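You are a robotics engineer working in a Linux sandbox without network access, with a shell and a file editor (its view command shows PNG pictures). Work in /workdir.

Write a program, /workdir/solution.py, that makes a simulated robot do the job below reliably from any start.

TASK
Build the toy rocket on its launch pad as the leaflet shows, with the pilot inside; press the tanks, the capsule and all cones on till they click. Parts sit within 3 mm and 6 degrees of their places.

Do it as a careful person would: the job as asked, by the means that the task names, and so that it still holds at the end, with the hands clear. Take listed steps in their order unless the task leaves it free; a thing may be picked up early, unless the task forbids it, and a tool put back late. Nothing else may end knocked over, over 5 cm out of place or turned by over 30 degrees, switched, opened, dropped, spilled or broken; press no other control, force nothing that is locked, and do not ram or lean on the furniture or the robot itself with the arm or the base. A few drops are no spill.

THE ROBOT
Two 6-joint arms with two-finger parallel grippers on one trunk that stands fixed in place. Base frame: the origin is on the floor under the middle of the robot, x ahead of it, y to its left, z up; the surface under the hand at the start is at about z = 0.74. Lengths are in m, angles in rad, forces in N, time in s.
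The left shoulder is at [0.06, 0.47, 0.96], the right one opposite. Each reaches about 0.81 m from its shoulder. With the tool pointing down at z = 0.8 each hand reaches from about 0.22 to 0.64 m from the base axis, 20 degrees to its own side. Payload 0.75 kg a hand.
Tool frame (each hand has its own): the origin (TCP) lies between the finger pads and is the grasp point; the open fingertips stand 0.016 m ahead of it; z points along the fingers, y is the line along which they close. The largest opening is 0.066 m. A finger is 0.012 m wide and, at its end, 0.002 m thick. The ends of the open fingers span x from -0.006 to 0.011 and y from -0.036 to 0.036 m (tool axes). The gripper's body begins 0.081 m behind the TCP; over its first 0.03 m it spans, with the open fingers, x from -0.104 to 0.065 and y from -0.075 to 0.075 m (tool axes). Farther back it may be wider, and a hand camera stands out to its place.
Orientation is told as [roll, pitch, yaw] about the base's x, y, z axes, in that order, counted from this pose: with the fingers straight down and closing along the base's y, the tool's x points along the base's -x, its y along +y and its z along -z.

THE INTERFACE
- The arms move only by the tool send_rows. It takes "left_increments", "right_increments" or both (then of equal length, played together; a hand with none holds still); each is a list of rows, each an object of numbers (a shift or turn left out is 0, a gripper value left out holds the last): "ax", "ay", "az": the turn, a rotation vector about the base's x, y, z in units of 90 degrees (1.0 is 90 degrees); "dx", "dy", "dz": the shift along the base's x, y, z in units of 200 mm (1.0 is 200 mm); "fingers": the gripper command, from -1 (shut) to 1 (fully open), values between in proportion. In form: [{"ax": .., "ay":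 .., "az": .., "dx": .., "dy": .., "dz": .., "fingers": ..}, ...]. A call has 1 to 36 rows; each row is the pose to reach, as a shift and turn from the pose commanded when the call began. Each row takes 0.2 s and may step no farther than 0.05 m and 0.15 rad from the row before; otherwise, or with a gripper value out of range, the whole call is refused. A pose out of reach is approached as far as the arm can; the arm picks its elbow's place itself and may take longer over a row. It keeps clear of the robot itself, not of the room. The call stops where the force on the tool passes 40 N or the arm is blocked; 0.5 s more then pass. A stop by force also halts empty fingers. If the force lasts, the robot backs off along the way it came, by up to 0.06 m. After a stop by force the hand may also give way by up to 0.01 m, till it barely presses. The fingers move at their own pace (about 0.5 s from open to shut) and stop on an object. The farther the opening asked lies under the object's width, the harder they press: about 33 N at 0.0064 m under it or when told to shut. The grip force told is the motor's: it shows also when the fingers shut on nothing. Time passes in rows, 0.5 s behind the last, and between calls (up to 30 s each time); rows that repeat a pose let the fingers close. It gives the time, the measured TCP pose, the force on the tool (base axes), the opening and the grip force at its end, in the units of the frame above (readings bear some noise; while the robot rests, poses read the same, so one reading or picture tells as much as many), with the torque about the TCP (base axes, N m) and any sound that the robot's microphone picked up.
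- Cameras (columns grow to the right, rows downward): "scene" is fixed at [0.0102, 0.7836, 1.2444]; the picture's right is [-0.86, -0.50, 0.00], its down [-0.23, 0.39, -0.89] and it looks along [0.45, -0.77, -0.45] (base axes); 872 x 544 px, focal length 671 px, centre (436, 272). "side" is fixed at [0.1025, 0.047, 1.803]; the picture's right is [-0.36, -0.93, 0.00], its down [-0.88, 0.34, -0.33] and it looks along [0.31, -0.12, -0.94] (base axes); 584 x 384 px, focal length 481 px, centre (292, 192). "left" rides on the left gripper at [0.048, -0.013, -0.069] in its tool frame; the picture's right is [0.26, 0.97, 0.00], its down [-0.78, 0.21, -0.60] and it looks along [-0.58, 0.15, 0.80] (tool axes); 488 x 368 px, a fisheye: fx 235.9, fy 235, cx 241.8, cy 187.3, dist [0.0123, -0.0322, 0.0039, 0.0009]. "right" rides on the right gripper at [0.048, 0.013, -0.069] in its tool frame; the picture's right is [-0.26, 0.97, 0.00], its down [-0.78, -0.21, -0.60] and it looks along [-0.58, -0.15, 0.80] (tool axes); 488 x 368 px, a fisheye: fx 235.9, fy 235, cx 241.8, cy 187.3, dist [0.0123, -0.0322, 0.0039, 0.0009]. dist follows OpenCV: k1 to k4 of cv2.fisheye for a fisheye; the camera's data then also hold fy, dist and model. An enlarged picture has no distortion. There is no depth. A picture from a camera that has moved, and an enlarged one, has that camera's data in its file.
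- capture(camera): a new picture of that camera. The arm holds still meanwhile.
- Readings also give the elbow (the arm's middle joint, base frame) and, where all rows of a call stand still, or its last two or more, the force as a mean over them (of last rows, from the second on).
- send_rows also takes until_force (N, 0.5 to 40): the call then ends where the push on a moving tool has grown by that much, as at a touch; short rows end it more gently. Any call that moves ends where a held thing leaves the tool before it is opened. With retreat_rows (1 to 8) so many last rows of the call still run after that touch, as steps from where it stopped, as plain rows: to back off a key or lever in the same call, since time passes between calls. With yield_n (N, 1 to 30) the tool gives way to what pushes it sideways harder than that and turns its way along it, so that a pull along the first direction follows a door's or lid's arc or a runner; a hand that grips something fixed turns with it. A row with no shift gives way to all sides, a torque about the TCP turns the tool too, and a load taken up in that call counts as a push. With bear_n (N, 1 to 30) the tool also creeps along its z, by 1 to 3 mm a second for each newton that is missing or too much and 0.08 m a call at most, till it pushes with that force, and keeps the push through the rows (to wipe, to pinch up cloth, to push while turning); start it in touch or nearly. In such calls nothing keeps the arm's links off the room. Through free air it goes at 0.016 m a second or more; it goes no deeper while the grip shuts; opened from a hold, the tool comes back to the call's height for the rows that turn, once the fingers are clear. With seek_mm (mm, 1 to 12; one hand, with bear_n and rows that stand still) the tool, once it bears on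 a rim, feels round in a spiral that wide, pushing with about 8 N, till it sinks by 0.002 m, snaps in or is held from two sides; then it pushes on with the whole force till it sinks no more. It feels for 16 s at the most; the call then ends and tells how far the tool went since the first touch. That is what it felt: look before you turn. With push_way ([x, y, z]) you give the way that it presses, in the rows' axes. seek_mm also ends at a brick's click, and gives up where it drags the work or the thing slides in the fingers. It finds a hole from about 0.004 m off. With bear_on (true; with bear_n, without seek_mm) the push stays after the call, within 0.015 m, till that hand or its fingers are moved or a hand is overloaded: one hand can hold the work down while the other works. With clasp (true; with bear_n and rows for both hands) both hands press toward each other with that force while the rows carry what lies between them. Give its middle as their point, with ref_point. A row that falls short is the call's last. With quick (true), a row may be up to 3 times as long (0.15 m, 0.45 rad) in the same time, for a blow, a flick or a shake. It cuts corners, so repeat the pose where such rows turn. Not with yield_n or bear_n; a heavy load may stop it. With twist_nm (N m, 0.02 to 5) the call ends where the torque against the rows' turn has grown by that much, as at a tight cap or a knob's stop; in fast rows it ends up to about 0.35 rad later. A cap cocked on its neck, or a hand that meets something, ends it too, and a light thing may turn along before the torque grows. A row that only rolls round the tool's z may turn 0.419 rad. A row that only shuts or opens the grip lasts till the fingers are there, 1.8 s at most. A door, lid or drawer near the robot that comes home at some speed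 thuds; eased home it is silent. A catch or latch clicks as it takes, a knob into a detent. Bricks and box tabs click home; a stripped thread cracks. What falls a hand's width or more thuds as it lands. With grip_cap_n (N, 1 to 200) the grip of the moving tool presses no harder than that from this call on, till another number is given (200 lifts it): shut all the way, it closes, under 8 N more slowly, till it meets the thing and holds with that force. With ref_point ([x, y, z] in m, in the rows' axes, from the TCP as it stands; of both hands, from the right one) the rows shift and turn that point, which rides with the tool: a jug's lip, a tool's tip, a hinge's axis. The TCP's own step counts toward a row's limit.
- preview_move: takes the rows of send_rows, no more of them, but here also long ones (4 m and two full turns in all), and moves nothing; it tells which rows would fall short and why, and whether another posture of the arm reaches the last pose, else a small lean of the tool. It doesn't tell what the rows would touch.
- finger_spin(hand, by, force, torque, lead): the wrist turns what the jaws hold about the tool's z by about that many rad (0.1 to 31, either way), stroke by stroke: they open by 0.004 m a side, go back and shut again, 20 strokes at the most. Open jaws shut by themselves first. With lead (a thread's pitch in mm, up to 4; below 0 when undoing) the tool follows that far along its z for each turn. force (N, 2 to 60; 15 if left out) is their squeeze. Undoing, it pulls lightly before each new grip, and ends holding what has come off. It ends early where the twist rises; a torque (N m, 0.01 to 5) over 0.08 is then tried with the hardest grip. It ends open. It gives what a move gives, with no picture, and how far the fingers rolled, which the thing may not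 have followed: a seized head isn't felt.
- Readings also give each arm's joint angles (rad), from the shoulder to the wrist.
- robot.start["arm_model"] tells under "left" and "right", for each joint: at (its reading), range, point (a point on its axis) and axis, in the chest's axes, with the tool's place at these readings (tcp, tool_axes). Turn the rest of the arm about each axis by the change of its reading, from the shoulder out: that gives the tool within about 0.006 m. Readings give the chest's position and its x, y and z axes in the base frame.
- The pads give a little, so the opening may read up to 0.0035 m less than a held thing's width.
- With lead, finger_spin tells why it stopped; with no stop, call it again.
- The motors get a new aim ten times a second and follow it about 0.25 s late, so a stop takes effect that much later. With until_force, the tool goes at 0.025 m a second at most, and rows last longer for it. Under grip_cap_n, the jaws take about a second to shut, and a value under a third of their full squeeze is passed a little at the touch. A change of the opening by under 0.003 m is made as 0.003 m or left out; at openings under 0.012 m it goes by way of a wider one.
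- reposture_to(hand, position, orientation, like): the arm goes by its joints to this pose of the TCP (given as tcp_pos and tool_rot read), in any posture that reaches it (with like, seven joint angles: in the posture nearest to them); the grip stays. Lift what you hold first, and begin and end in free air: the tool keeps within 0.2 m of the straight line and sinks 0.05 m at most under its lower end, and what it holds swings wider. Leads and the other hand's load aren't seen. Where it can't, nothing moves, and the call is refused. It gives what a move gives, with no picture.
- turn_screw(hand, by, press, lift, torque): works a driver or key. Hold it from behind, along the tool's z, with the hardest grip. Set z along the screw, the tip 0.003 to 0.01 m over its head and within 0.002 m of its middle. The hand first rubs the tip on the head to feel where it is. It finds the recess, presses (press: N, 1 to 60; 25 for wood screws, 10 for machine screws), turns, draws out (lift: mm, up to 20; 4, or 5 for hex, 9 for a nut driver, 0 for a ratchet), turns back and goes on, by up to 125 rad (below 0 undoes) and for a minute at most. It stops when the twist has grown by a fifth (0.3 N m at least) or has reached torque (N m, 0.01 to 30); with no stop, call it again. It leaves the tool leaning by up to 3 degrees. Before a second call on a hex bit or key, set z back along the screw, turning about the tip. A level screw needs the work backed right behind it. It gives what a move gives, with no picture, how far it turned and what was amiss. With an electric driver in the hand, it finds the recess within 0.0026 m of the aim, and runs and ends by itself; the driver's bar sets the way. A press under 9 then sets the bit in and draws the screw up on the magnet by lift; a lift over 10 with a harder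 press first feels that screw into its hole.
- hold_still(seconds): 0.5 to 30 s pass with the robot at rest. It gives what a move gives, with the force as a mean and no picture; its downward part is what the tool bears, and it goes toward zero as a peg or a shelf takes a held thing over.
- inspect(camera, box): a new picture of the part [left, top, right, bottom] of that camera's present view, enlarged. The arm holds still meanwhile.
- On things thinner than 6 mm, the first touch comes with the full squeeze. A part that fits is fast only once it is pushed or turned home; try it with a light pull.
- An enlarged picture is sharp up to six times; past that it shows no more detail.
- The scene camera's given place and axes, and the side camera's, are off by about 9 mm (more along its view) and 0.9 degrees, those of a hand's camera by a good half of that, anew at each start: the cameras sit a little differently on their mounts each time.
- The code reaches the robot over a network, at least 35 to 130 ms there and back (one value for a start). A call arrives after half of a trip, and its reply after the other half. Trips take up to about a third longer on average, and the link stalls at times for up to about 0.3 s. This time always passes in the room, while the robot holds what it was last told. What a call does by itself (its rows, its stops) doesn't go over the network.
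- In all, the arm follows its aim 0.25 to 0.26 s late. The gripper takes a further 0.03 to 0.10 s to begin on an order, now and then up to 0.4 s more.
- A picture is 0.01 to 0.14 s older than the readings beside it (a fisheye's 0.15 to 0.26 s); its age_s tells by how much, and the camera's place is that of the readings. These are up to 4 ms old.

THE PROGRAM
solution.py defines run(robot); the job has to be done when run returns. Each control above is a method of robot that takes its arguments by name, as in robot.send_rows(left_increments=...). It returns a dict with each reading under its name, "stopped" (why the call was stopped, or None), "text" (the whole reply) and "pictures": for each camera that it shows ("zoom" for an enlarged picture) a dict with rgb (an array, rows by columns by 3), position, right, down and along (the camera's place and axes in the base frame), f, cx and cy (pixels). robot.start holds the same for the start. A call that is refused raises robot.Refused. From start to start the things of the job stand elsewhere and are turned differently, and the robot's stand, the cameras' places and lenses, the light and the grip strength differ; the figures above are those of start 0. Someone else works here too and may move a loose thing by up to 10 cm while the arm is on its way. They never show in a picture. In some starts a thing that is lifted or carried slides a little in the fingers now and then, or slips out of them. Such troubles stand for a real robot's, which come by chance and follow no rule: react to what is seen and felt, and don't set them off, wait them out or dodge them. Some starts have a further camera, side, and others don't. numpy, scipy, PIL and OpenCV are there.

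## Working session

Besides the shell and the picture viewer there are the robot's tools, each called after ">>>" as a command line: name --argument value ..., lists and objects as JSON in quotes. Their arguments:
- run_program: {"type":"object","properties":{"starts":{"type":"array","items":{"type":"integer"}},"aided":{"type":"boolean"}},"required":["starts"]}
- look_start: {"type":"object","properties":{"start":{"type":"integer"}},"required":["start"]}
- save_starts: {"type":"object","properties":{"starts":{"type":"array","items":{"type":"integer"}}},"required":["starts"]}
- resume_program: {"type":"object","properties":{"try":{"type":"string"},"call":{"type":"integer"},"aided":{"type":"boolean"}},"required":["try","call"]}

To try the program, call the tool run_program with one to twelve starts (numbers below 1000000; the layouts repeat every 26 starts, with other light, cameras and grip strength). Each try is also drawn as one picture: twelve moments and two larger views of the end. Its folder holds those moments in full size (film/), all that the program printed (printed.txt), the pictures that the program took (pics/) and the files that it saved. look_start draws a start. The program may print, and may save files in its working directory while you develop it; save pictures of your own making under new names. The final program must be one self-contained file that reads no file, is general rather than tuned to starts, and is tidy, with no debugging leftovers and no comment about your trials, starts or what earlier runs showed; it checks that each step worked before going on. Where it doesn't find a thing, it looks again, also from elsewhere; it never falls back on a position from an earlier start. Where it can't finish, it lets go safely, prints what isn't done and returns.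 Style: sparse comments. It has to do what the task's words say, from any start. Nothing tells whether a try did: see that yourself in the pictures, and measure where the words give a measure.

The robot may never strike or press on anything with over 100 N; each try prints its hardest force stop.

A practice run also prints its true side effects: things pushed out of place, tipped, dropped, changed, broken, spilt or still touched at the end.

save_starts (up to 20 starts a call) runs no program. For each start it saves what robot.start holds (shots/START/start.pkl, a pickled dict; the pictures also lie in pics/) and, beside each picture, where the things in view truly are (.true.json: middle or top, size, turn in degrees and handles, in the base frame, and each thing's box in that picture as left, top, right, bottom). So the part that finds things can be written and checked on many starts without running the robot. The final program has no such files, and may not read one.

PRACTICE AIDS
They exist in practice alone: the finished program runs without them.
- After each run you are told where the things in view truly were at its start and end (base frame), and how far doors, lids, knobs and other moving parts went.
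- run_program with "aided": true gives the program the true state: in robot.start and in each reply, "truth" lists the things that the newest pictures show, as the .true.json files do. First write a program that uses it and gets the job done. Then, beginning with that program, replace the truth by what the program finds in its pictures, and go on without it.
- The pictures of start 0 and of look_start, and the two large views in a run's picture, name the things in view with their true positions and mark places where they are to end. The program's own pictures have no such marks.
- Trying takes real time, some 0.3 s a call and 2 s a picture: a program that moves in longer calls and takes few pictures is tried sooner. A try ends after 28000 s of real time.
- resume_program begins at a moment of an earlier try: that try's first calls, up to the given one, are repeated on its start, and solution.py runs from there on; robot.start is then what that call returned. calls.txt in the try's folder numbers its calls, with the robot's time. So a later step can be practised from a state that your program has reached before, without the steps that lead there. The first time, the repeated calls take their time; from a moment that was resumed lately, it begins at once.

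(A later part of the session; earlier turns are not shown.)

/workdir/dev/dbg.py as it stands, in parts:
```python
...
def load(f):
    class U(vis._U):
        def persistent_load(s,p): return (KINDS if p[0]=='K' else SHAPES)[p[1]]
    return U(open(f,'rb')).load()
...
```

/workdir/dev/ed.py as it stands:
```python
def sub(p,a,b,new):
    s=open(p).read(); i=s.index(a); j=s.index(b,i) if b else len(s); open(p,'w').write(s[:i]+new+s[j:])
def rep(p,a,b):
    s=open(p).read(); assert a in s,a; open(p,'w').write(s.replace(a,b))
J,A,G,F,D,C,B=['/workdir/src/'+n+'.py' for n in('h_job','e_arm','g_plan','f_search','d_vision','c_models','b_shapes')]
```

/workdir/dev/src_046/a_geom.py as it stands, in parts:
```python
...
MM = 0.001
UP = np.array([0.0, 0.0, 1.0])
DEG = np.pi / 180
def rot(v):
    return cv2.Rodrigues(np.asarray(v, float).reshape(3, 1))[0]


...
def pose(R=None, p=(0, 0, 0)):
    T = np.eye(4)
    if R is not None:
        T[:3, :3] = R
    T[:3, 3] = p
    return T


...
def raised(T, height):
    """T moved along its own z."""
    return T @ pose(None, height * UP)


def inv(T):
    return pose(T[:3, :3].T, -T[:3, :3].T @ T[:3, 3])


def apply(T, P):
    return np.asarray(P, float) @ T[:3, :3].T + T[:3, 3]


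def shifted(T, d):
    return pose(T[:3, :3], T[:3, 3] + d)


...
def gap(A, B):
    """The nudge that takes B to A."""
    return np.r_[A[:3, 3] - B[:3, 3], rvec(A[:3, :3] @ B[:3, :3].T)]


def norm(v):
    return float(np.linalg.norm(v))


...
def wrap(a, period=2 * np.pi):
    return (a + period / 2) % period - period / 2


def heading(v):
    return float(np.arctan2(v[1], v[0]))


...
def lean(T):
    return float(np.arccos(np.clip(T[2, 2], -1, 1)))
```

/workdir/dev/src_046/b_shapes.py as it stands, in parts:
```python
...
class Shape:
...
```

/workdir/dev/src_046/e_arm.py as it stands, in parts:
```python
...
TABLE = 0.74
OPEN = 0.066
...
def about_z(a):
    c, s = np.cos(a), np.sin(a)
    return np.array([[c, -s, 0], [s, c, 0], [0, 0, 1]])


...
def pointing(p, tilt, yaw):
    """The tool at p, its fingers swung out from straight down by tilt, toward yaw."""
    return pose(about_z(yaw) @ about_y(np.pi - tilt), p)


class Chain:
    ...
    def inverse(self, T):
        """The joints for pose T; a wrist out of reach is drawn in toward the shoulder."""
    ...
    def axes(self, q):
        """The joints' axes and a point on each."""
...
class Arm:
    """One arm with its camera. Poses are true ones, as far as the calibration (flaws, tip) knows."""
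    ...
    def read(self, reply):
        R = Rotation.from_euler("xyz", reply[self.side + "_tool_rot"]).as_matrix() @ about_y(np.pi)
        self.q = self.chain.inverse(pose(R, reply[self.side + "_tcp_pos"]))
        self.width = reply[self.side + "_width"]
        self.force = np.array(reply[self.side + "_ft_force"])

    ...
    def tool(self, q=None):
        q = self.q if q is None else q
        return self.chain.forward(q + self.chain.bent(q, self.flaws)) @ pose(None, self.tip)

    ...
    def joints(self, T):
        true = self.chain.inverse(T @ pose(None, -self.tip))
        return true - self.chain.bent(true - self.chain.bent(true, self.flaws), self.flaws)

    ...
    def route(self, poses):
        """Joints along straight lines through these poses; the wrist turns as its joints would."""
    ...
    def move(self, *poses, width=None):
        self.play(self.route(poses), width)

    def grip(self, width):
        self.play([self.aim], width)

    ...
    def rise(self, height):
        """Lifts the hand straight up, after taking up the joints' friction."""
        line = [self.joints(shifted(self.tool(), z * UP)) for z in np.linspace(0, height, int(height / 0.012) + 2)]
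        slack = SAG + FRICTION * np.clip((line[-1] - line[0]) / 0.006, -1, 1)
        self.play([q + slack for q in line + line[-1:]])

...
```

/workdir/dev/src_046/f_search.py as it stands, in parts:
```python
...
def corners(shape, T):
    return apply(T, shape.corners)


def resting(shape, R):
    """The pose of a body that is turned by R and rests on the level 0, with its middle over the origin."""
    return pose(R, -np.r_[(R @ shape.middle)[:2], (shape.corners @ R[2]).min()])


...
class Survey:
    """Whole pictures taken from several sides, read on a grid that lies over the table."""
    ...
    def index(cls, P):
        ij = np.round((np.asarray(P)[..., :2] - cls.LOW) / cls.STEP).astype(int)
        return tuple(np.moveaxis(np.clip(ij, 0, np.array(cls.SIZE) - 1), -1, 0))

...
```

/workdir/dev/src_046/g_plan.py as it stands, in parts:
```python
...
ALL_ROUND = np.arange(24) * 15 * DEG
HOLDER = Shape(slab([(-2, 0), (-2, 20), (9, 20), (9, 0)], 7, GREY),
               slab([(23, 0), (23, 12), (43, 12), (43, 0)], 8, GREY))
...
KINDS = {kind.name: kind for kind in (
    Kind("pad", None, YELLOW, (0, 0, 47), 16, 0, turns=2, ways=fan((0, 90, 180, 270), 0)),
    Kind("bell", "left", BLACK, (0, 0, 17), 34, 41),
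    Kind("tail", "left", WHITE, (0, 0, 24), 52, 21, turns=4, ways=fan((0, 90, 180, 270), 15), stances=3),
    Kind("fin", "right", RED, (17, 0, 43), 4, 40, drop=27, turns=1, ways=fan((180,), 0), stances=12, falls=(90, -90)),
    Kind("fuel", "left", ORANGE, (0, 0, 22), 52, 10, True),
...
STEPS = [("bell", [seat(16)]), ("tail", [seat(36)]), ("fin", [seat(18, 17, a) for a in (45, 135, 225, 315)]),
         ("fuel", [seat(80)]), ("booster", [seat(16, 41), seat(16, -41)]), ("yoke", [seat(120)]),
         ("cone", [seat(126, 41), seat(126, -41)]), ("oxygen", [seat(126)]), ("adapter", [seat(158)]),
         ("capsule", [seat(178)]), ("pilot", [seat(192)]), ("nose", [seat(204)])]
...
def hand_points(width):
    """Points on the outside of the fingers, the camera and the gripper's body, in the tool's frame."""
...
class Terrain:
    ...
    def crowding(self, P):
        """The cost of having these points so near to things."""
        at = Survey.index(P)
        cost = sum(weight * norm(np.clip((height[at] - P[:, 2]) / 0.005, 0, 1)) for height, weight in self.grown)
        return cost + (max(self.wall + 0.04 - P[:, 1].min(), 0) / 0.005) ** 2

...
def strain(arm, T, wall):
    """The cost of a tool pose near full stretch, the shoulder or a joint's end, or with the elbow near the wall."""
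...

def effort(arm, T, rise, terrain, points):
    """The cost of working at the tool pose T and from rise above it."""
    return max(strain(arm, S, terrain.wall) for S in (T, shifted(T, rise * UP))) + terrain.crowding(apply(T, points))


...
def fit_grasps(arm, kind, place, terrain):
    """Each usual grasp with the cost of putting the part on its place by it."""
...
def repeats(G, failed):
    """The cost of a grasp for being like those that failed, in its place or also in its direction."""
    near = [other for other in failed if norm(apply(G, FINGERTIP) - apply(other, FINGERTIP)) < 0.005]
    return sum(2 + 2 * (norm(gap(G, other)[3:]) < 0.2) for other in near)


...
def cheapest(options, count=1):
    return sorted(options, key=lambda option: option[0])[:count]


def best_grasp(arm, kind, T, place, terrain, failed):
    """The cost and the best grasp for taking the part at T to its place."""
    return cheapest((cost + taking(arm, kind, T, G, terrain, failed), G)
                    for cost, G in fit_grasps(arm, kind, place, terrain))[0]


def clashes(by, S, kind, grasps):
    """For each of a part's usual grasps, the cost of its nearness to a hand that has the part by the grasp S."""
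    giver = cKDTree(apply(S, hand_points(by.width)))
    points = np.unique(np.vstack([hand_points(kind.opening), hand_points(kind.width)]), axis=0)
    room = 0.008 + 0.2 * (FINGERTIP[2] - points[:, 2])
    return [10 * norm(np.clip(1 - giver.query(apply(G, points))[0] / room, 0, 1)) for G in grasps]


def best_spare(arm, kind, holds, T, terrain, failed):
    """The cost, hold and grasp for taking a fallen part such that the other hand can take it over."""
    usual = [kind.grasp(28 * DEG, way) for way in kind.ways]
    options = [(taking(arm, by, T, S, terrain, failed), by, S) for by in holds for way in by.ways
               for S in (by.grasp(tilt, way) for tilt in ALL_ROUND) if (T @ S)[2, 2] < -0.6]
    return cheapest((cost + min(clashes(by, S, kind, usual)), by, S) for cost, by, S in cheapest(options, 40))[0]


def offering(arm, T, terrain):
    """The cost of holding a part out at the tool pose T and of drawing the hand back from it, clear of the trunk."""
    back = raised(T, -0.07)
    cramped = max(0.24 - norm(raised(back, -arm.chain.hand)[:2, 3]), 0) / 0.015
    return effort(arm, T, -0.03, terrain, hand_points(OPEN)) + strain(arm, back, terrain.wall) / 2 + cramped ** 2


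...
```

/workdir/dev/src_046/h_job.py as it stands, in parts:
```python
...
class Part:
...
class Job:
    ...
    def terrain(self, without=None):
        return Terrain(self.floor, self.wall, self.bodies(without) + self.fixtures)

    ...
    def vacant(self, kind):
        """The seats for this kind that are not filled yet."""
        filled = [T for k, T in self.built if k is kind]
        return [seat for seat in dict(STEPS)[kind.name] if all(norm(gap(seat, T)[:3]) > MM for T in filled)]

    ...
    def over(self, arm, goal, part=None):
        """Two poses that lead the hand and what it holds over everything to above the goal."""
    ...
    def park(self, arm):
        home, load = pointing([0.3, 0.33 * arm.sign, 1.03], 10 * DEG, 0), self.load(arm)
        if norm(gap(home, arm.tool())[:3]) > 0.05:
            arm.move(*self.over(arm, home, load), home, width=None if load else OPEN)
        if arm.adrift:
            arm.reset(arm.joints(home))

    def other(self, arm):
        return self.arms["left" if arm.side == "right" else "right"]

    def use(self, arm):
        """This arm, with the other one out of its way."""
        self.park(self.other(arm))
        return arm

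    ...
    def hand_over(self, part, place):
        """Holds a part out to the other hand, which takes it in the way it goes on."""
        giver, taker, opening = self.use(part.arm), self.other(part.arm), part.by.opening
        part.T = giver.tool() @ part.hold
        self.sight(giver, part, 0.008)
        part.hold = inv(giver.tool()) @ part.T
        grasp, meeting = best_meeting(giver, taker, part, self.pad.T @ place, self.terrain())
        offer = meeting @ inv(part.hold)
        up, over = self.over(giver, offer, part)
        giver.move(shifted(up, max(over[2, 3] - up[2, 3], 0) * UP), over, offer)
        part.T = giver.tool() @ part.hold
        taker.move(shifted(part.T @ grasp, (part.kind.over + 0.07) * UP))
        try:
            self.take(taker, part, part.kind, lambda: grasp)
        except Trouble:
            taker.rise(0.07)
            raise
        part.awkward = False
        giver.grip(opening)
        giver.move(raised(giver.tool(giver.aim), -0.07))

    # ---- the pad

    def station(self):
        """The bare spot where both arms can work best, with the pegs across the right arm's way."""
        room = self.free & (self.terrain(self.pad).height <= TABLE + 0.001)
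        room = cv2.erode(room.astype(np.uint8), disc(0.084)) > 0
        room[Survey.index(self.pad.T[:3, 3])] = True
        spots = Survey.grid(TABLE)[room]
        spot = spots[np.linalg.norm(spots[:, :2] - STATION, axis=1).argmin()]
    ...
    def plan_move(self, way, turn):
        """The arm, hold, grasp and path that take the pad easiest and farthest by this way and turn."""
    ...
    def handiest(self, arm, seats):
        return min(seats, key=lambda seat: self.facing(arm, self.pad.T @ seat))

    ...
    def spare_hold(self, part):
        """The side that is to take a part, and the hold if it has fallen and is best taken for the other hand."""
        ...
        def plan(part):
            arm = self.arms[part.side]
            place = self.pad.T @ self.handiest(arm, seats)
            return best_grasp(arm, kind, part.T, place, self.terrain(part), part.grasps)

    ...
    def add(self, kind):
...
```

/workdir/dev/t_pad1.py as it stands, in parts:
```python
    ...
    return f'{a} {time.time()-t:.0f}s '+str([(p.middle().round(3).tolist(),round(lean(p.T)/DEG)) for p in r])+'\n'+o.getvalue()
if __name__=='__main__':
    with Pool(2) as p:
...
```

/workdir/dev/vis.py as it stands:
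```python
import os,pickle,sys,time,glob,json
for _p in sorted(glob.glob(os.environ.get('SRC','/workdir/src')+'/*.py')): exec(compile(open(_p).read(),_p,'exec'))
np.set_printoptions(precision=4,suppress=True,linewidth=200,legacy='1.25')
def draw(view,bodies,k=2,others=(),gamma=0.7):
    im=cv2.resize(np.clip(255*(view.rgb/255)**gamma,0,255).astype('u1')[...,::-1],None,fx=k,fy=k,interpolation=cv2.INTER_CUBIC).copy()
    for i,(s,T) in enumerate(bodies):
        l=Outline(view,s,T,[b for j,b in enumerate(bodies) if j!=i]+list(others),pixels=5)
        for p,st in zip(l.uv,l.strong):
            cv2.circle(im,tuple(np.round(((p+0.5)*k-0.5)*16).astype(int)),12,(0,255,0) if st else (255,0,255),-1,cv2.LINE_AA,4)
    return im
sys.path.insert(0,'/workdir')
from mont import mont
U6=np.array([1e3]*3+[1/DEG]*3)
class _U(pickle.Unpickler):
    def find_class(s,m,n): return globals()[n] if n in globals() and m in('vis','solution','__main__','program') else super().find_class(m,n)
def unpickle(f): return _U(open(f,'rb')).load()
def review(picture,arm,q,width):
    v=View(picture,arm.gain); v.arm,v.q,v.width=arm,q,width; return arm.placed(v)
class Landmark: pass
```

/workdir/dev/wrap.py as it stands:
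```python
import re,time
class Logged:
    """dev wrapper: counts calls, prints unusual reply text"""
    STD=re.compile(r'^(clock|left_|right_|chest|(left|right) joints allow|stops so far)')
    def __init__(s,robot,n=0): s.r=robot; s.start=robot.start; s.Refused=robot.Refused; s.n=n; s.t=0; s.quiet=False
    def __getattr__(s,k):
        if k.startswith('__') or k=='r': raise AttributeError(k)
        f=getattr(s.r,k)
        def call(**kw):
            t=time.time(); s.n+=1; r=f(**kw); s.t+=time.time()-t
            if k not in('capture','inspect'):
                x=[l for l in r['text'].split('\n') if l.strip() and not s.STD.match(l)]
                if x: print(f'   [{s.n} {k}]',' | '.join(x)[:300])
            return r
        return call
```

```bash
cd /workdir/dev; cat > t_meet5.py <<'E'
from dbg import *
import multiprocessing as mp
def limb(arm,q):
    e,w=arm.chain.axes(arm.chain.inverse(arm.tool(q)))[1][2:4]
    off=np.array([(x,y,-.04) for x in(-.03,0,.03) for y in(-.03,0,.03)])
    return (np.linspace(w,e,13)[:,None]+off).reshape(-1,3)
def depth(arm,qs,ter):
    """least clearance (mm) of hand and forearm over the terrain grown by 6 mm"""
    out=[]
    for q in qs:
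        P=np.vstack([apply(arm.tool(q),hand_points(OPEN)),limb(arm,q)])
        out.append((P[:,2]-ter.grown[2][0][Survey.index(P)]).min())
    return round(min(out)*1e3)
STATES=[('042_start25',577),('042_start22',674),('041_start4',553),('041_start11',650)]
cases=[(s,n,l,y,d) for s in STATES for n,l in (('adapter',180),('capsule',90),('nose',112),('pilot',90),('cone',110),('capsule',180)) for y,d in ((0,(.06,.12)),(130,(.05,-.13)))]
def one(c):
    (run,n),name,lie,yaw,d=c
    job=load(f'/workdir/runs/{run}/ck_{n}.pkl'); job.backdrop={}
    kind=KINDS[name]; seat=dict(STEPS)[name][0]
    T=shifted(resting(kind.shape,about_z(yaw*DEG)@rot([lie*DEG,0,0])),[job.pad.T[0,3]+d[0],job.pad.T[1,3]+d[1],TABLE]); part=Part(kind,T,kind.side); job.loose=[part]; ter=job.terrain(part)
    so=sys.stdout; sys.stdout=open(os.devnull,'w'); side,by=job.spare_hold(part); sys.stdout=so
    if by is None: return f'{run} {name} {lie} usual'
    giver=job.arms[side]; taker=job.other(giver)
    c,by,S=best_spare(giver,kind,[by],T,ter,[]); part.by,part.hold,part.arm=by,inv(S),giver
    pick=depth(giver,[giver.joints(shifted(T@S,.03*UP))],ter)
    giver.q=giver.aim=giver.joints(shifted(T@S,.035*UP)); t=time.time()
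    log=[]; 
    class Stop(Exception): pass
    def play(self,qs,width=None):
        log.append((self,[self.aim,*qs])); self.q=self.aim=qs[-1]
    Arm.play=play; Arm.reset=lambda s,q:None; Job.sight=lambda *a:None
    def take(self,arm,part,by,plan):
        G=plan(); arm.move(part.T@G); log.append(('meet',part.T,G)); part.hold,part.arm,part.by=inv(G),arm,by
    Job.take=take
    job.hand_over(part,seat); job.use(part.arm); t=time.time()-t
    k=next(i for i,l in enumerate(log) if l[0]=='meet'); _,M,G=log[k]
    din=min(depth(a,qs,ter) for a,qs in log[:k] if a is giver); dout=min(depth(a,qs,ter) for a,qs in log[k+1:] if a is giver); dt=min(depth(a,qs,ter) for a,qs in log[:k] if a is taker)
    path=[inv(M)@shifted(M@G,h*UP) for h in (0,.012,.024,.04)]
    st=max(strain(giver,giver.tool(q),ter.wall) for a,qs in log[:k]+log[k+1:] if a is giver for q in qs)
    wr=min(norm(giver.chain.axes(q)[1][3][:2]) for a,qs in log[:k]+log[k+1:] if a is giver for q in qs)
    return f"{run} {name:8}{lie:4} {side:5} {t:3.0f}s cost {c:4.1f} pick {pick:3} in {din:4} out {dout:4} taker {dt:4} | at {M[:3,3].round(2)} gz {(M@S)[2,2]:5.2f} clash {max(clashes(by,S,kind,path)):.1f} strain {strain(giver,M@S,ter.wall):.1f}/{st:.0f} {strain(taker,M@G,ter.wall):.1f} wr {wr:.2f}"
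if __name__=='__main__':
  with mp.Pool(2) as p:
    for l in p.imap(one,cases): print(l,flush=True)
E
time SRC=/workdir/dev/src_046 OMP_NUM_THREADS=1 python t_meet5.py | tee /tmp/old5.txt
```

```text
042_start25 adapter  180 left    3s cost  0.0 pick  45 in  -14 out  -68 taker  238 | at [ 0.33 -0.13  0.99] gz  0.31 clash 0.0 strain 1.9/6 1.1 wr 0.34
042_start25 adapter  180 right   3s cost  1.1 pick  36 in   35 out   67 taker   49 | at [0.34 0.04 1.06] gz  0.69 clash 0.0 strain 1.6/19 0.1 wr 0.37
042_start25 capsule   90 left    3s cost  1.3 pick  32 in    5 out   16 taker  238 | at [ 0.32 -0.13  0.99] gz  0.04 clash 1.1 strain 1.3/1 0.7 wr 0.39
042_start25 capsule   90 right   3s cost  7.4 pick  28 in   33 out   41 taker   36 | at [0.32 0.04 0.9 ] gz  0.14 clash 1.5 strain 1.8/3 0.6 wr 0.41
042_start25 nose     112 left    3s cost  0.6 pick  42 in   -5 out   14 taker  158 | at [ 0.32 -0.03  0.91] gz  0.17 clash 0.9 strain 2.3/2 0.8 wr 0.37
042_start25 nose     112 right   3s cost  5.3 pick  21 in   26 out  105 taker   49 | at [0.33 0.03 0.99] gz  0.22 clash 0.0 strain 1.2/13 1.0 wr 0.42
042_start25 pilot     90 left    3s cost  1.5 pick  32 in  -96 out  -50 taker  235 | at [ 0.33 -0.05  0.96] gz  0.40 clash 0.0 strain 2.0/2 0.2 wr 0.34
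042_start25 pilot     90 right   3s cost 38.1 pick  16 in   21 out   68 taker   49 | at [0.33 0.03 0.96] gz  0.12 clash 0.0 strain 1.0/10 0.6 wr 0.38
042_start25 cone     110 left    3s cost  2.9 pick  35 in  -26 out   16 taker  158 | at [ 0.32 -0.13  0.91] gz  0.04 clash 6.0 strain 2.3/2 0.6 wr 0.33
042_start25 cone     110 right   3s cost 10.6 pick  12 in   17 out   42 taker   49 | at [0.34 0.04 0.98] gz  0.51 clash 2.5 strain 3.3/13 1.5 wr 0.38
042_start25 capsule  180 left    3s cost  0.0 pick  46 in   -5 out  -36 taker  238 | at [ 0.33 -0.13  0.99] gz  0.19 clash 0.0 strain 1.8/5 1.1 wr 0.34
042_start25 capsule  180 right   3s cost  0.9 pick  38 in   43 out   32 taker   49 | at [0.32 0.03 0.98] gz  0.44 clash 0.0 strain 2.0/8 0.8 wr 0.36
042_start22 adapter  180 left    3s cost  0.0 pick  37 in   -6 out   18 taker  156 | at [ 0.33 -0.03  0.99] gz  0.40 clash 0.0 strain 2.1/13 1.0 wr 0.36
042_start22 adapter  180 right   3s cost  0.5 pick  43 in    3 out  -24 taker  158 | at [0.33 0.03 0.91] gz  0.25 clash 0.0 strain 3.2/6 1.7 wr 0.32
042_start22 capsule   90 left    3s cost  1.3 pick  41 in   31 out   31 taker  156 | at [ 0.32 -0.03  0.99] gz  0.13 clash 0.0 strain 1.5/2 0.8 wr 0.41
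042_start22 capsule   90 right   3s cost  5.1 pick  25 in    0 out    0 taker  238 | at [0.31 0.14 0.98] gz  0.07 clash 2.2 strain 2.1/2 0.4 wr 0.31
042_start22 nose     112 left    3s cost  0.5 pick  42 in   31 out   31 taker  156 | at [ 0.32 -0.03  0.99] gz  0.13 clash 0.0 strain 1.5/4 0.8 wr 0.41
042_start22 nose     112 right   3s cost  2.9 pick  28 in   33 out   36 taker   48 | at [0.31 0.04 0.91] gz  0.13 clash 0.0 strain 3.3/3 0.5 wr 0.30
042_start22 pilot     90 left    3s cost  1.5 pick  31 in   36 out   49 taker  156 | at [ 0.34 -0.04  1.04] gz -0.03 clash 0.0 strain 1.7/14 0.1 wr 0.42
042_start22 pilot     90 right   3s cost  2.2 pick  22 in   12 out   12 taker  266 | at [0.33 0.04 1.04] gz  0.09 clash 0.0 strain 1.7/2 0.1 wr 0.42
042_start22 cone     110 left    3s cost  3.2 pick  35 in   20 out   20 taker   90 | at [ 0.32 -0.03  0.91] gz  0.14 clash 6.1 strain 2.1/2 0.7 wr 0.36
042_start22 cone     110 right   3s cost  8.0 pick  28 in   -3 out    0 taker  238 | at [0.31 0.14 0.99] gz  0.07 clash 8.6 strain 2.1/2 0.4 wr 0.31
042_start22 capsule  180 left    3s cost  0.0 pick  39 in   -5 out   -4 taker  156 | at [ 0.32 -0.03  0.98] gz  0.46 clash 0.0 strain 2.2/13 1.0 wr 0.36
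042_start22 capsule  180 right   3s cost  0.5 pick  44 in   18 out   -7 taker   58 | at [0.32 0.04 0.9 ] gz  0.35 clash 0.0 strain 2.9/6 0.6 wr 0.30
041_start4 adapter  180 left    3s cost  0.0 pick  39 in -114 out -115 taker  272 | at [ 0.33 -0.04  1.06] gz  0.91 clash 0.0 strain 9.1/57 0.1 wr 0.36
041_start4 adapter  180 right   3s cost  0.4 pick  37 in  -36 out  -71 taker   94 | at [0.32 0.04 0.98] gz  0.51 clash 0.0 strain 3.9/40 0.8 wr 0.11
041_start4 capsule   90 left    3s cost  1.3 pick  32 in   18 out   18 taker  272 | at [ 0.32 -0.13  1.07] gz  0.13 clash 0.0 strain 2.1/2 0.8 wr 0.37
041_start4 capsule   90 right   3s cost  4.2 pick  24 in   29 out   -2 taker  104 | at [0.33 0.03 0.99] gz  0.13 clash 0.0 strain 2.6/3 1.3 wr 0.13
041_start4 nose     112 left    3s cost  0.5 pick  42 in   -3 out    0 taker  272 | at [ 0.32 -0.13  1.07] gz  0.22 clash 0.0 strain 1.4/2 0.8 wr 0.38
041_start4 nose     112 right   3s cost  3.6 pick  27 in   32 out   -5 taker  104 | at [0.33 0.03 0.99] gz  0.13 clash 0.0 strain 2.2/26 1.3 wr 0.14
041_start4 pilot     90 left    3s cost  1.3 pick  31 in   36 out   53 taker  259 | at [ 0.34 -0.04  1.04] gz -0.03 clash 0.0 strain 1.6/6 0.1 wr 0.42
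041_start4 pilot     90 right   3s cost  2.7 pick  16 in   21 out   21 taker  104 | at [0.33 0.04 1.04] gz  0.09 clash 0.0 strain 1.7/2 0.1 wr 0.42
041_start4 cone     110 left    3s cost  2.8 pick  35 in  -33 out  -56 taker  272 | at [ 0.32 -0.14  1.06] gz  0.55 clash 2.4 strain 2.4/2 0.8 wr 0.34
041_start4 cone     110 right   3s cost  8.1 pick  20 in  -26 out  -91 taker  104 | at [0.34 0.14 1.06] gz  0.44 clash 2.4 strain 1.5/32 0.2 wr 0.33
041_start4 capsule  180 left    3s cost  0.0 pick  40 in -114 out -115 taker  272 | at [ 0.33 -0.04  1.06] gz  0.91 clash 0.0 strain 9.1/57 0.1 wr 0.36
041_start4 capsule  180 right   3s cost  0.4 pick  39 in  -99 out -146 taker  104 | at [0.32 0.13 0.98] gz  0.51 clash 0.0 strain 4.6/15 0.9 wr 0.33
041_start11 adapter  180 left    3s cost  0.9 pick  33 in  -66 out  -57 taker  266 | at [ 0.33 -0.13  1.07] gz  0.51 clash 0.0 strain 2.5/14 1.0 wr 0.32
041_start11 adapter  180 right   3s cost  0.7 pick  43 in  -61 out  -21 taker  107 | at [0.33 0.13 1.07] gz  0.40 clash 0.0 strain 2.3/5 1.0 wr 0.34
041_start11 capsule   90 left    3s cost  5.4 pick  30 in  -10 out  -10 taker  266 | at [ 0.32 -0.13  1.06] gz  0.14 clash 1.5 strain 4.6/5 0.8 wr 0.41
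041_start11 capsule   90 right   3s cost  4.0 pick  24 in   -1 out  -13 taker  107 | at [0.32 0.13 1.06] gz  0.22 clash 0.0 strain 1.5/3 0.7 wr 0.31
041_start11 nose     112 left    3s cost  2.6 pick  36 in   -5 out   -8 taker  266 | at [ 0.32 -0.13  1.07] gz  0.22 clash 0.0 strain 1.4/2 0.8 wr 0.37
041_start11 nose     112 right   3s cost  3.4 pick  27 in  -40 out  -13 taker  107 | at [0.32 0.13 1.07] gz  0.22 clash 0.0 strain 2.1/46 0.7 wr 0.34
041_start11 pilot     90 left    3s cost 36.9 pick  27 in   20 out   20 taker  179 | at [ 0.34 -0.04  0.96] gz -0.25 clash 0.0 strain 0.7/9 0.4 wr 0.42
041_start11 pilot     90 right   3s cost  4.8 pick  23 in   15 out   51 taker  107 | at [0.33 0.04 1.04] gz -0.03 clash 0.0 strain 1.1/23 0.1 wr 0.38
041_start11 cone     110 left    3s cost  8.5 pick  30 in    5 out   11 taker  266 | at [ 0.32 -0.13  1.07] gz  0.13 clash 7.3 strain 2.0/2 0.8 wr 0.36
041_start11 cone     110 right   3s cost  7.7 pick  20 in  -26 out  -88 taker  107 | at [0.34 0.14 1.06] gz  0.44 clash 2.4 strain 1.6/39 0.2 wr 0.34
041_start11 capsule  180 left    3s cost  0.5 pick  34 in  -66 out  -60 taker  266 | at [ 0.33 -0.13  1.06] gz  0.56 clash 0.0 strain 2.3/14 1.0 wr 0.32
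041_start11 capsule  180 right   3s cost  0.6 pick  45 in  -66 out  -73 taker  107 | at [0.33 0.13 1.06] gz  0.56 clash 0.0 strain 2.5/13 1.0 wr 0.35
real	1m39.960s
user	3m14.622s
sys	0m0.613s
```

```bash
cd /workdir; cat > /tmp/x.py <<'E'
from ed import *
rep(G,'''def effort(arm, T, rise, terrain, points):
    """The cost of working at the tool pose T and from rise above it."""
    return max(strain(arm, S, terrain.wall) for S in (T, shifted(T, rise * UP))) + terrain.crowding(apply(T, points))
''','''def limb(arm, T, points):
    """These points of the hand at the tool pose T, and points under the wrist and the near half of the forearm."""
    elbow, wrist = arm.chain.axes(arm.chain.inverse(T))[1][2:4]
    under = np.linspace(wrist, (wrist + elbow) / 2, 6)[:, None] + UNDERSIDE
    return np.vstack([apply(T, points), *under])


def effort(arm, T, rise, terrain, points):
    """The cost of working at the tool pose T and from rise above it."""
    reach = max(strain(arm, S, terrain.wall) for S in (T, shifted(T, rise * UP)))
    return reach + terrain.crowding(limb(arm, T, points))
''')
rep(G,'''HOLDER = Shape(''','''UNDERSIDE = np.array([(x, y, -42) for x in (-30, 0, 30) for y in (-30, 0, 30)]) * MM
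MEETING_SPOTS = list(itertools.product((0.3, 0.38), (-0.12, -0.04, 0.05, 0.14), (0.94, 1.02, 1.1, 1.18)))
HOLDER = Shape(''')
sub(G,'def offering(arm, T, terrain):',None,'''def passage(arm, way, load, terrain):
    """The cost of the nearest that an arm and the points of its load come to things or to the trunk on this way."""
    points = np.vstack([hand_points(OPEN), load])

    def cost(T):
        cramped = max(0.24 - norm(raised(T, -arm.chain.hand)[:2, 3]), 0) / 0.015
        return terrain.crowding(limb(arm, T, points) - 0.02 * UP) + cramped ** 2

    return max(cost(arm.tool(q)) for q in way)


def best_meeting(giver, taker, part, place, terrain):
    """The taker's grasp for a part that passes from hand to hand, and the joints of the giver's way to the meeting."""
    S, points, options = inv(part.hold), hand_points(OPEN), []
    costs, grasps = zip(*fit_grasps(taker, part.kind, place, terrain))
    costs = np.add(costs, [3 * repeats(G, part.grasps) for G in grasps])
    for tilt in np.arange(-30, 61, 15) * DEG:
        tools = [pointing(spot, tilt, yaw) for spot in np.multiply(MEETING_SPOTS, [1, taker.sign, 1])
                 for yaw in ALL_ROUND]
        way_in = [pose(None, height * tools[0][2, :3]) for height in (0, 0.012, 0.024, 0.04)]
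        risks = np.max([clashes(part.by, S, part.kind, grasps @ step) for step in way_in], 0)
        tools = cheapest(((strain(taker, T, terrain.wall) + 10 * T[2, 3], T) for T in tools), 200)
        tools = [(effort(taker, T, 0.08, terrain, points) + 10 * T[2, 3], T) for _, T in tools]
        options += [(first + second, G, T @ inv(G) @ S)
                    for first, G in cheapest(zip(costs + risks, grasps), 6) for second, T in tools]
    options = cheapest(((cost + strain(giver, T, terrain.wall), G, T) for cost, G, T in options), 3000)
    options = [(cost + passage(giver, [giver.joints(T)], [], terrain), cost, G, T) for cost, G, T in options]
    best = (np.inf,)
    for least, cost, G, T in cheapest(options, 200):
        if least < best[0]:
            back = raised(T, -0.08)
            way = [giver.aim, *giver.route([back, T])]
            cost += strain(giver, back, terrain.wall) / 2 + passage(giver, way, corners(part.shape, part.hold), terrain)
            best = cheapest([best, (cost, G, way)])[0]
    return best[1:]
''')
rep(G,'np.vstack([hand_points(OPEN), load])','np.vstack([hand_points(OPEN), *load])')
sub(J,'        grasp, meeting = best_meeting(','    # ---- the pad','''        self.park(giver)
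        grasp, way = best_meeting(giver, taker, part, self.pad.T @ place, self.terrain())
        giver.play(way)
        part.T = giver.tool() @ part.hold
        waiting = shifted(part.T @ grasp, (part.kind.over + 0.07) * UP)
        try:
            taker.move(*self.over(taker, waiting), waiting)
            self.take(taker, part, part.kind, lambda: grasp)
            part.awkward = False
            giver.grip(opening)
        except Trouble:
            taker.rise(0.07)
            raise
        finally:
            giver.play(way[::-1])

''')
E
cd dev; PYTHONPATH=. python /tmp/x.py; python - <<'E'
s=open('t_meet5.py').read()
s=s.replace('''    return f"{run}''','''    tree=cKDTree(np.vstack([apply(M@G,hand_points(kind.width)),corners(kind.shape,M)]))
    outq=[q for a,qs in log[k+1:] if a is giver for q in qs if norm(gap(giver.tool(q),M@S)[:3])>.075]
    near=min(tree.query(apply(giver.tool(q),hand_points(by.opening)))[0].min() for q in outq)
    return f"near {near*1e3:3.0f} tt {np.arccos(-(M@G)[2,2])/DEG:2.0f} {run}''')
s=s.replace('def limb(arm,q)','def limb_(arm,q)').replace('limb(arm,q)])','limb_(arm,q)])')
open('t_meet5.py','w').write(s)
E
time OMP_NUM_THREADS=1 python t_meet5.py | tee /tmp/new5.txt
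```

```text
near  66 tt 30 042_start25 adapter  180 left    6s cost  0.0 pick  45 in   38 out   38 taker  178 | at [0.3  0.06 0.93] gz  0.31 clash 0.0 strain 2.2/2 1.6 wr 0.39
near  60 tt 30 042_start25 adapter  180 right   8s cost  1.1 pick  36 in   41 out   54 taker   49 | at [0.31 0.04 1.  ] gz  0.35 clash 0.0 strain 0.9/2 1.4 wr 0.42
near  60 tt 30 042_start25 capsule   90 left    5s cost  1.3 pick  32 in   37 out   37 taker  258 | at [ 0.29 -0.03  1.01] gz  0.04 clash 1.1 strain 1.1/1 1.1 wr 0.43
near  59 tt 30 042_start25 capsule   90 right   8s cost  7.4 pick  28 in   33 out   89 taker   49 | at [0.29 0.03 1.  ] gz  0.36 clash 0.0 strain 1.3/2 0.9 wr 0.40
near  63 tt 30 042_start25 nose     112 left    5s cost  0.6 pick  42 in   47 out   55 taker  178 | at [0.3  0.06 0.93] gz  0.17 clash 0.9 strain 1.9/2 1.2 wr 0.43
near  61 tt 30 042_start25 nose     112 right   8s cost  5.3 pick  21 in   21 out   21 taker   49 | at [0.3  0.03 0.93] gz  0.22 clash 0.0 strain 1.4/1 1.0 wr 0.40
near  70 tt 60 042_start25 pilot     90 left    5s cost  1.5 pick  32 in   34 out   34 taker  167 | at [0.3  0.13 0.9 ] gz  0.09 clash 0.0 strain 0.9/1 1.0 wr 0.43
near  68 tt 45 042_start25 pilot     90 right   7s cost 38.1 pick  16 in   21 out   27 taker   49 | at [ 0.3  -0.06  0.9 ] gz  0.12 clash 0.0 strain 1.0/63 0.6 wr 0.37
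near  64 tt 30 042_start25 cone     110 left    5s cost  2.9 pick  35 in   40 out   73 taker  178 | at [0.29 0.06 0.93] gz  0.04 clash 6.0 strain 1.7/2 1.2 wr 0.43
near  63 tt 60 042_start25 cone     110 right   8s cost 10.6 pick  12 in   17 out   61 taker   49 | at [0.29 0.04 1.  ] gz  0.49 clash 2.3 strain 1.7/2 1.2 wr 0.40
near  64 tt 30 042_start25 capsule  180 left    6s cost  0.0 pick  46 in   38 out   38 taker  178 | at [0.3  0.06 0.93] gz  0.31 clash 0.0 strain 2.2/2 1.6 wr 0.39
near  61 tt 30 042_start25 capsule  180 right   8s cost  0.9 pick  38 in   43 out   48 taker   49 | at [0.32 0.04 1.  ] gz  0.44 clash 0.0 strain 1.1/2 1.4 wr 0.42
near  64 tt 60 042_start22 adapter  180 left    6s cost  0.0 pick  37 in   42 out   65 taker  156 | at [ 0.31 -0.04  1.16] gz  0.75 clash 0.0 strain 1.8/2 0.1 wr 0.35
near  60 tt 30 042_start22 adapter  180 right   5s cost  0.5 pick  43 in   36 out   36 taker   77 | at [ 0.31 -0.05  0.93] gz  0.25 clash 0.0 strain 2.7/3 1.7 wr 0.42
near  59 tt 30 042_start22 capsule   90 left    5s cost  1.3 pick  41 in   43 out   43 taker  112 | at [0.29 0.06 0.92] gz  0.22 clash 0.0 strain 1.4/1 1.1 wr 0.42
near  59 tt 30 042_start22 capsule   90 right   6s cost  5.1 pick  25 in   30 out   56 taker  260 | at [0.29 0.12 1.08] gz  0.07 clash 2.2 strain 1.1/1 0.9 wr 0.38
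near  61 tt 30 042_start22 nose     112 left    5s cost  0.5 pick  42 in   43 out   43 taker  112 | at [0.3  0.06 0.93] gz  0.22 clash 0.0 strain 1.4/1 1.1 wr 0.42
near  61 tt 30 042_start22 nose     112 right   5s cost  2.9 pick  28 in   33 out   63 taker   90 | at [ 0.3  -0.06  0.93] gz  0.13 clash 0.0 strain 1.2/1 1.2 wr 0.42
near  70 tt 45 042_start22 pilot     90 left    6s cost  1.5 pick  31 in   36 out  174 taker   85 | at [0.39 0.05 0.98] gz -0.03 clash 0.0 strain 1.8/2 0.1 wr 0.42
near  69 tt 60 042_start22 pilot     90 right   6s cost  2.2 pick  22 in   27 out   69 taker   54 | at [ 0.29 -0.06  0.91] gz  0.03 clash 0.0 strain 1.6/2 1.3 wr 0.42
near  64 tt 30 042_start22 cone     110 left    5s cost  3.2 pick  35 in   40 out   41 taker   77 | at [0.32 0.05 0.93] gz  0.14 clash 6.1 strain 0.8/1 1.4 wr 0.42
near  62 tt 15 042_start22 cone     110 right   6s cost  8.0 pick  28 in   33 out   43 taker  257 | at [0.29 0.13 1.  ] gz  0.21 clash 6.8 strain 2.5/3 0.5 wr 0.29
near  63 tt 30 042_start22 capsule  180 left    6s cost  0.0 pick  39 in   34 out   34 taker  156 | at [ 0.29 -0.03  1.  ] gz  0.46 clash 0.0 strain 2.3/2 1.0 wr 0.33
near  61 tt 30 042_start22 capsule  180 right   6s cost  0.5 pick  44 in   20 out   20 taker   77 | at [ 0.31 -0.05  0.93] gz  0.37 clash 0.0 strain 2.1/2 1.7 wr 0.41
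near  66 tt 60 041_start4 adapter  180 left    6s cost  0.0 pick  39 in   37 out   37 taker  268 | at [ 0.38 -0.04  1.16] gz  0.78 clash 0.0 strain 1.8/6 0.3 wr 0.41
near  64 tt 60 041_start4 adapter  180 right   5s cost  0.4 pick  37 in   33 out   33 taker  104 | at [0.3  0.04 1.16] gz  0.67 clash 0.0 strain 1.7/2 0.2 wr 0.39
near  59 tt 30 041_start4 capsule   90 left    5s cost  1.3 pick  32 in   37 out   37 taker   77 | at [0.32 0.05 0.93] gz  0.13 clash 0.0 strain 1.0/1 1.2 wr 0.42
near  59 tt 30 041_start4 capsule   90 right   5s cost  4.2 pick  24 in   29 out   42 taker   23 | at [ 0.29 -0.06  0.93] gz  0.13 clash 0.0 strain 1.2/2 1.2 wr 0.31
near  61 tt 30 041_start4 nose     112 left    5s cost  0.5 pick  42 in   37 out   37 taker   26 | at [0.3  0.06 0.93] gz  0.22 clash 0.0 strain 1.4/1 1.2 wr 0.42
near  61 tt 30 041_start4 nose     112 right   5s cost  3.6 pick  27 in   22 out   22 taker   77 | at [ 0.32 -0.05  0.93] gz  0.13 clash 0.0 strain 1.0/11 1.3 wr 0.33
near  70 tt 45 041_start4 pilot     90 left    6s cost  1.3 pick  31 in   36 out  175 taker   57 | at [0.39 0.05 0.98] gz -0.03 clash 0.0 strain 1.8/2 0.1 wr 0.42
near  69 tt 60 041_start4 pilot     90 right   7s cost  2.7 pick  16 in   21 out   82 taker   76 | at [ 0.38 -0.06  0.99] gz -0.12 clash 0.0 strain 1.4/1 0.8 wr 0.42
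near  64 tt 60 041_start4 cone     110 left    6s cost  2.8 pick  35 in   40 out   45 taker  227 | at [ 0.39 -0.04  1.16] gz  0.67 clash 1.2 strain 1.7/2 0.1 wr 0.41
near  63 tt 45 041_start4 cone     110 right   6s cost  8.1 pick  20 in   25 out   51 taker  104 | at [ 0.31 -0.05  1.  ] gz  0.44 clash 2.4 strain 1.4/6 0.4 wr 0.33
near  64 tt 60 041_start4 capsule  180 left    6s cost  0.0 pick  40 in   37 out   37 taker  268 | at [ 0.38 -0.03  1.16] gz  0.78 clash 0.0 strain 1.8/6 0.3 wr 0.41
near  63 tt 30 041_start4 capsule  180 right   6s cost  0.4 pick  39 in   44 out   79 taker  104 | at [ 0.3  -0.06  1.01] gz  0.41 clash 0.0 strain 1.4/2 1.6 wr 0.42
near  64 tt 30 041_start11 adapter  180 left    6s cost  0.9 pick  33 in   37 out   37 taker  261 | at [ 0.3  -0.12  1.09] gz  0.40 clash 0.0 strain 2.1/2 1.1 wr 0.29
near  64 tt 30 041_start11 adapter  180 right   6s cost  0.7 pick  43 in   30 out   30 taker  107 | at [0.3  0.12 1.09] gz  0.40 clash 0.0 strain 2.3/2 1.0 wr 0.31
near  59 tt 30 041_start11 capsule   90 left    6s cost  5.4 pick  30 in   35 out   54 taker   77 | at [0.32 0.05 0.92] gz  0.14 clash 1.5 strain 2.9/3 1.3 wr 0.40
near  59 tt 30 041_start11 capsule   90 right   6s cost  4.0 pick  24 in   29 out   40 taker   22 | at [ 0.29 -0.06  0.92] gz  0.22 clash 0.0 strain 1.4/2 1.2 wr 0.32
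near  61 tt 30 041_start11 nose     112 left    5s cost  2.6 pick  36 in   37 out   37 taker   30 | at [0.3  0.06 0.93] gz  0.22 clash 0.0 strain 1.3/1 1.2 wr 0.42
near  61 tt 30 041_start11 nose     112 right   5s cost  3.4 pick  27 in   32 out   43 taker   77 | at [ 0.32 -0.05  0.93] gz  0.13 clash 0.0 strain 1.1/16 1.3 wr 0.35
near  54 tt 45 041_start11 pilot     90 left    5s cost 36.9 pick  27 in   32 out   87 taker   70 | at [0.31 0.13 0.9 ] gz -0.29 clash 0.0 strain 0.4/1 0.3 wr 0.41
near  69 tt 45 041_start11 pilot     90 right   6s cost  4.8 pick  23 in   28 out  138 taker  107 | at [ 0.3  -0.05  0.98] gz -0.03 clash 0.0 strain 0.9/11 0.2 wr 0.38
near  63 tt 30 041_start11 cone     110 left    5s cost  8.5 pick  30 in   35 out   37 taker   77 | at [0.32 0.05 0.93] gz  0.13 clash 7.3 strain 1.0/1 1.3 wr 0.42
near  63 tt 45 041_start11 cone     110 right   6s cost  7.7 pick  20 in   25 out   57 taker  107 | at [ 0.31 -0.05  1.  ] gz  0.44 clash 2.4 strain 1.5/10 0.4 wr 0.35
near  63 tt 60 041_start11 capsule  180 left    6s cost  0.5 pick  34 in   39 out   55 taker  221 | at [ 0.39 -0.04  1.16] gz  0.71 clash 0.0 strain 1.6/2 0.0 wr 0.39
near  63 tt 60 041_start11 capsule  180 right   5s cost  0.6 pick  45 in   43 out   43 taker  107 | at [0.39 0.04 1.16] gz  0.71 clash 0.0 strain 1.8/2 0.1 wr 0.41
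real	2m55.516s
user	5m39.330s
sys	0m0.795s
```

```bash
cd /workdir/dev; cat > t_same.py <<'E'
from dbg import *
import multiprocessing as mp, re
runs=[f'045_start{k}' for k in (17,18,25,27,30,31,33)]+['042_start22','042_start25','042_start28','042_start29','042_start33','042_start39','042_start5','041_start4','041_start6','041_start11','041_start12','041_start14','041_start16']
def one(run):
    out=[]; so=sys.stdout; sys.stdout=open(os.devnull,'w')
    for m in re.finditer(r'^== (\w+) call (\d+)',open(f'/workdir/runs/{run}/log.txt').read(),re.M):
        job=load(f'/workdir/runs/{run}/ck_{m[2]}.pkl')
        if m[1]=='explored':
            g=job.station(); way=(g[:3,3]-job.pad.T[:3,3])*[1,1,0]; turn=wrap(heading(g[:3,0])-heading(job.pad.T[:3,0]),np.pi)
            arm,by,G,path=job.plan_move(way,turn); out.append(f'{run} pad {arm.side} {G[:3,2].round(2)} {path[-1][:2,3].round(2)}'); continue
        left=[n for n,_ in STEPS if job.vacant(KINDS[n])]
        if not left: continue
        kind=KINDS[left[0]]; seats=job.vacant(kind)
        for p in [p for p in job.loose if p.kind is kind and lean(p.T)<.3][:1]:
            arm=job.arms[p.side]; c,G=best_grasp(arm,kind,p.T,job.pad.T@job.handiest(arm,seats),job.terrain(p),[])
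            out.append(f'{run} {m[2]} {kind.name} {c:.1f} {G[:3,2].round(2)}')
    sys.stdout=so; return out
with mp.Pool(2) as p:
    for l in p.imap(one,runs): print('\n'.join(l),flush=True)
E
export OMP_NUM_THREADS=1; time python t_same.py > /tmp/n.txt; time SRC=/workdir/dev/src_046 python t_same.py > /tmp/o.txt; wc -l /tmp/n.txt; diff /tmp/o.txt /tmp/n.txt | head -60
```

```text
280 /tmp/n.txt
real	0m42.551s
user	1m17.601s
sys	0m0.478s

real	0m34.130s
user	1m3.832s
sys	0m0.426s
```

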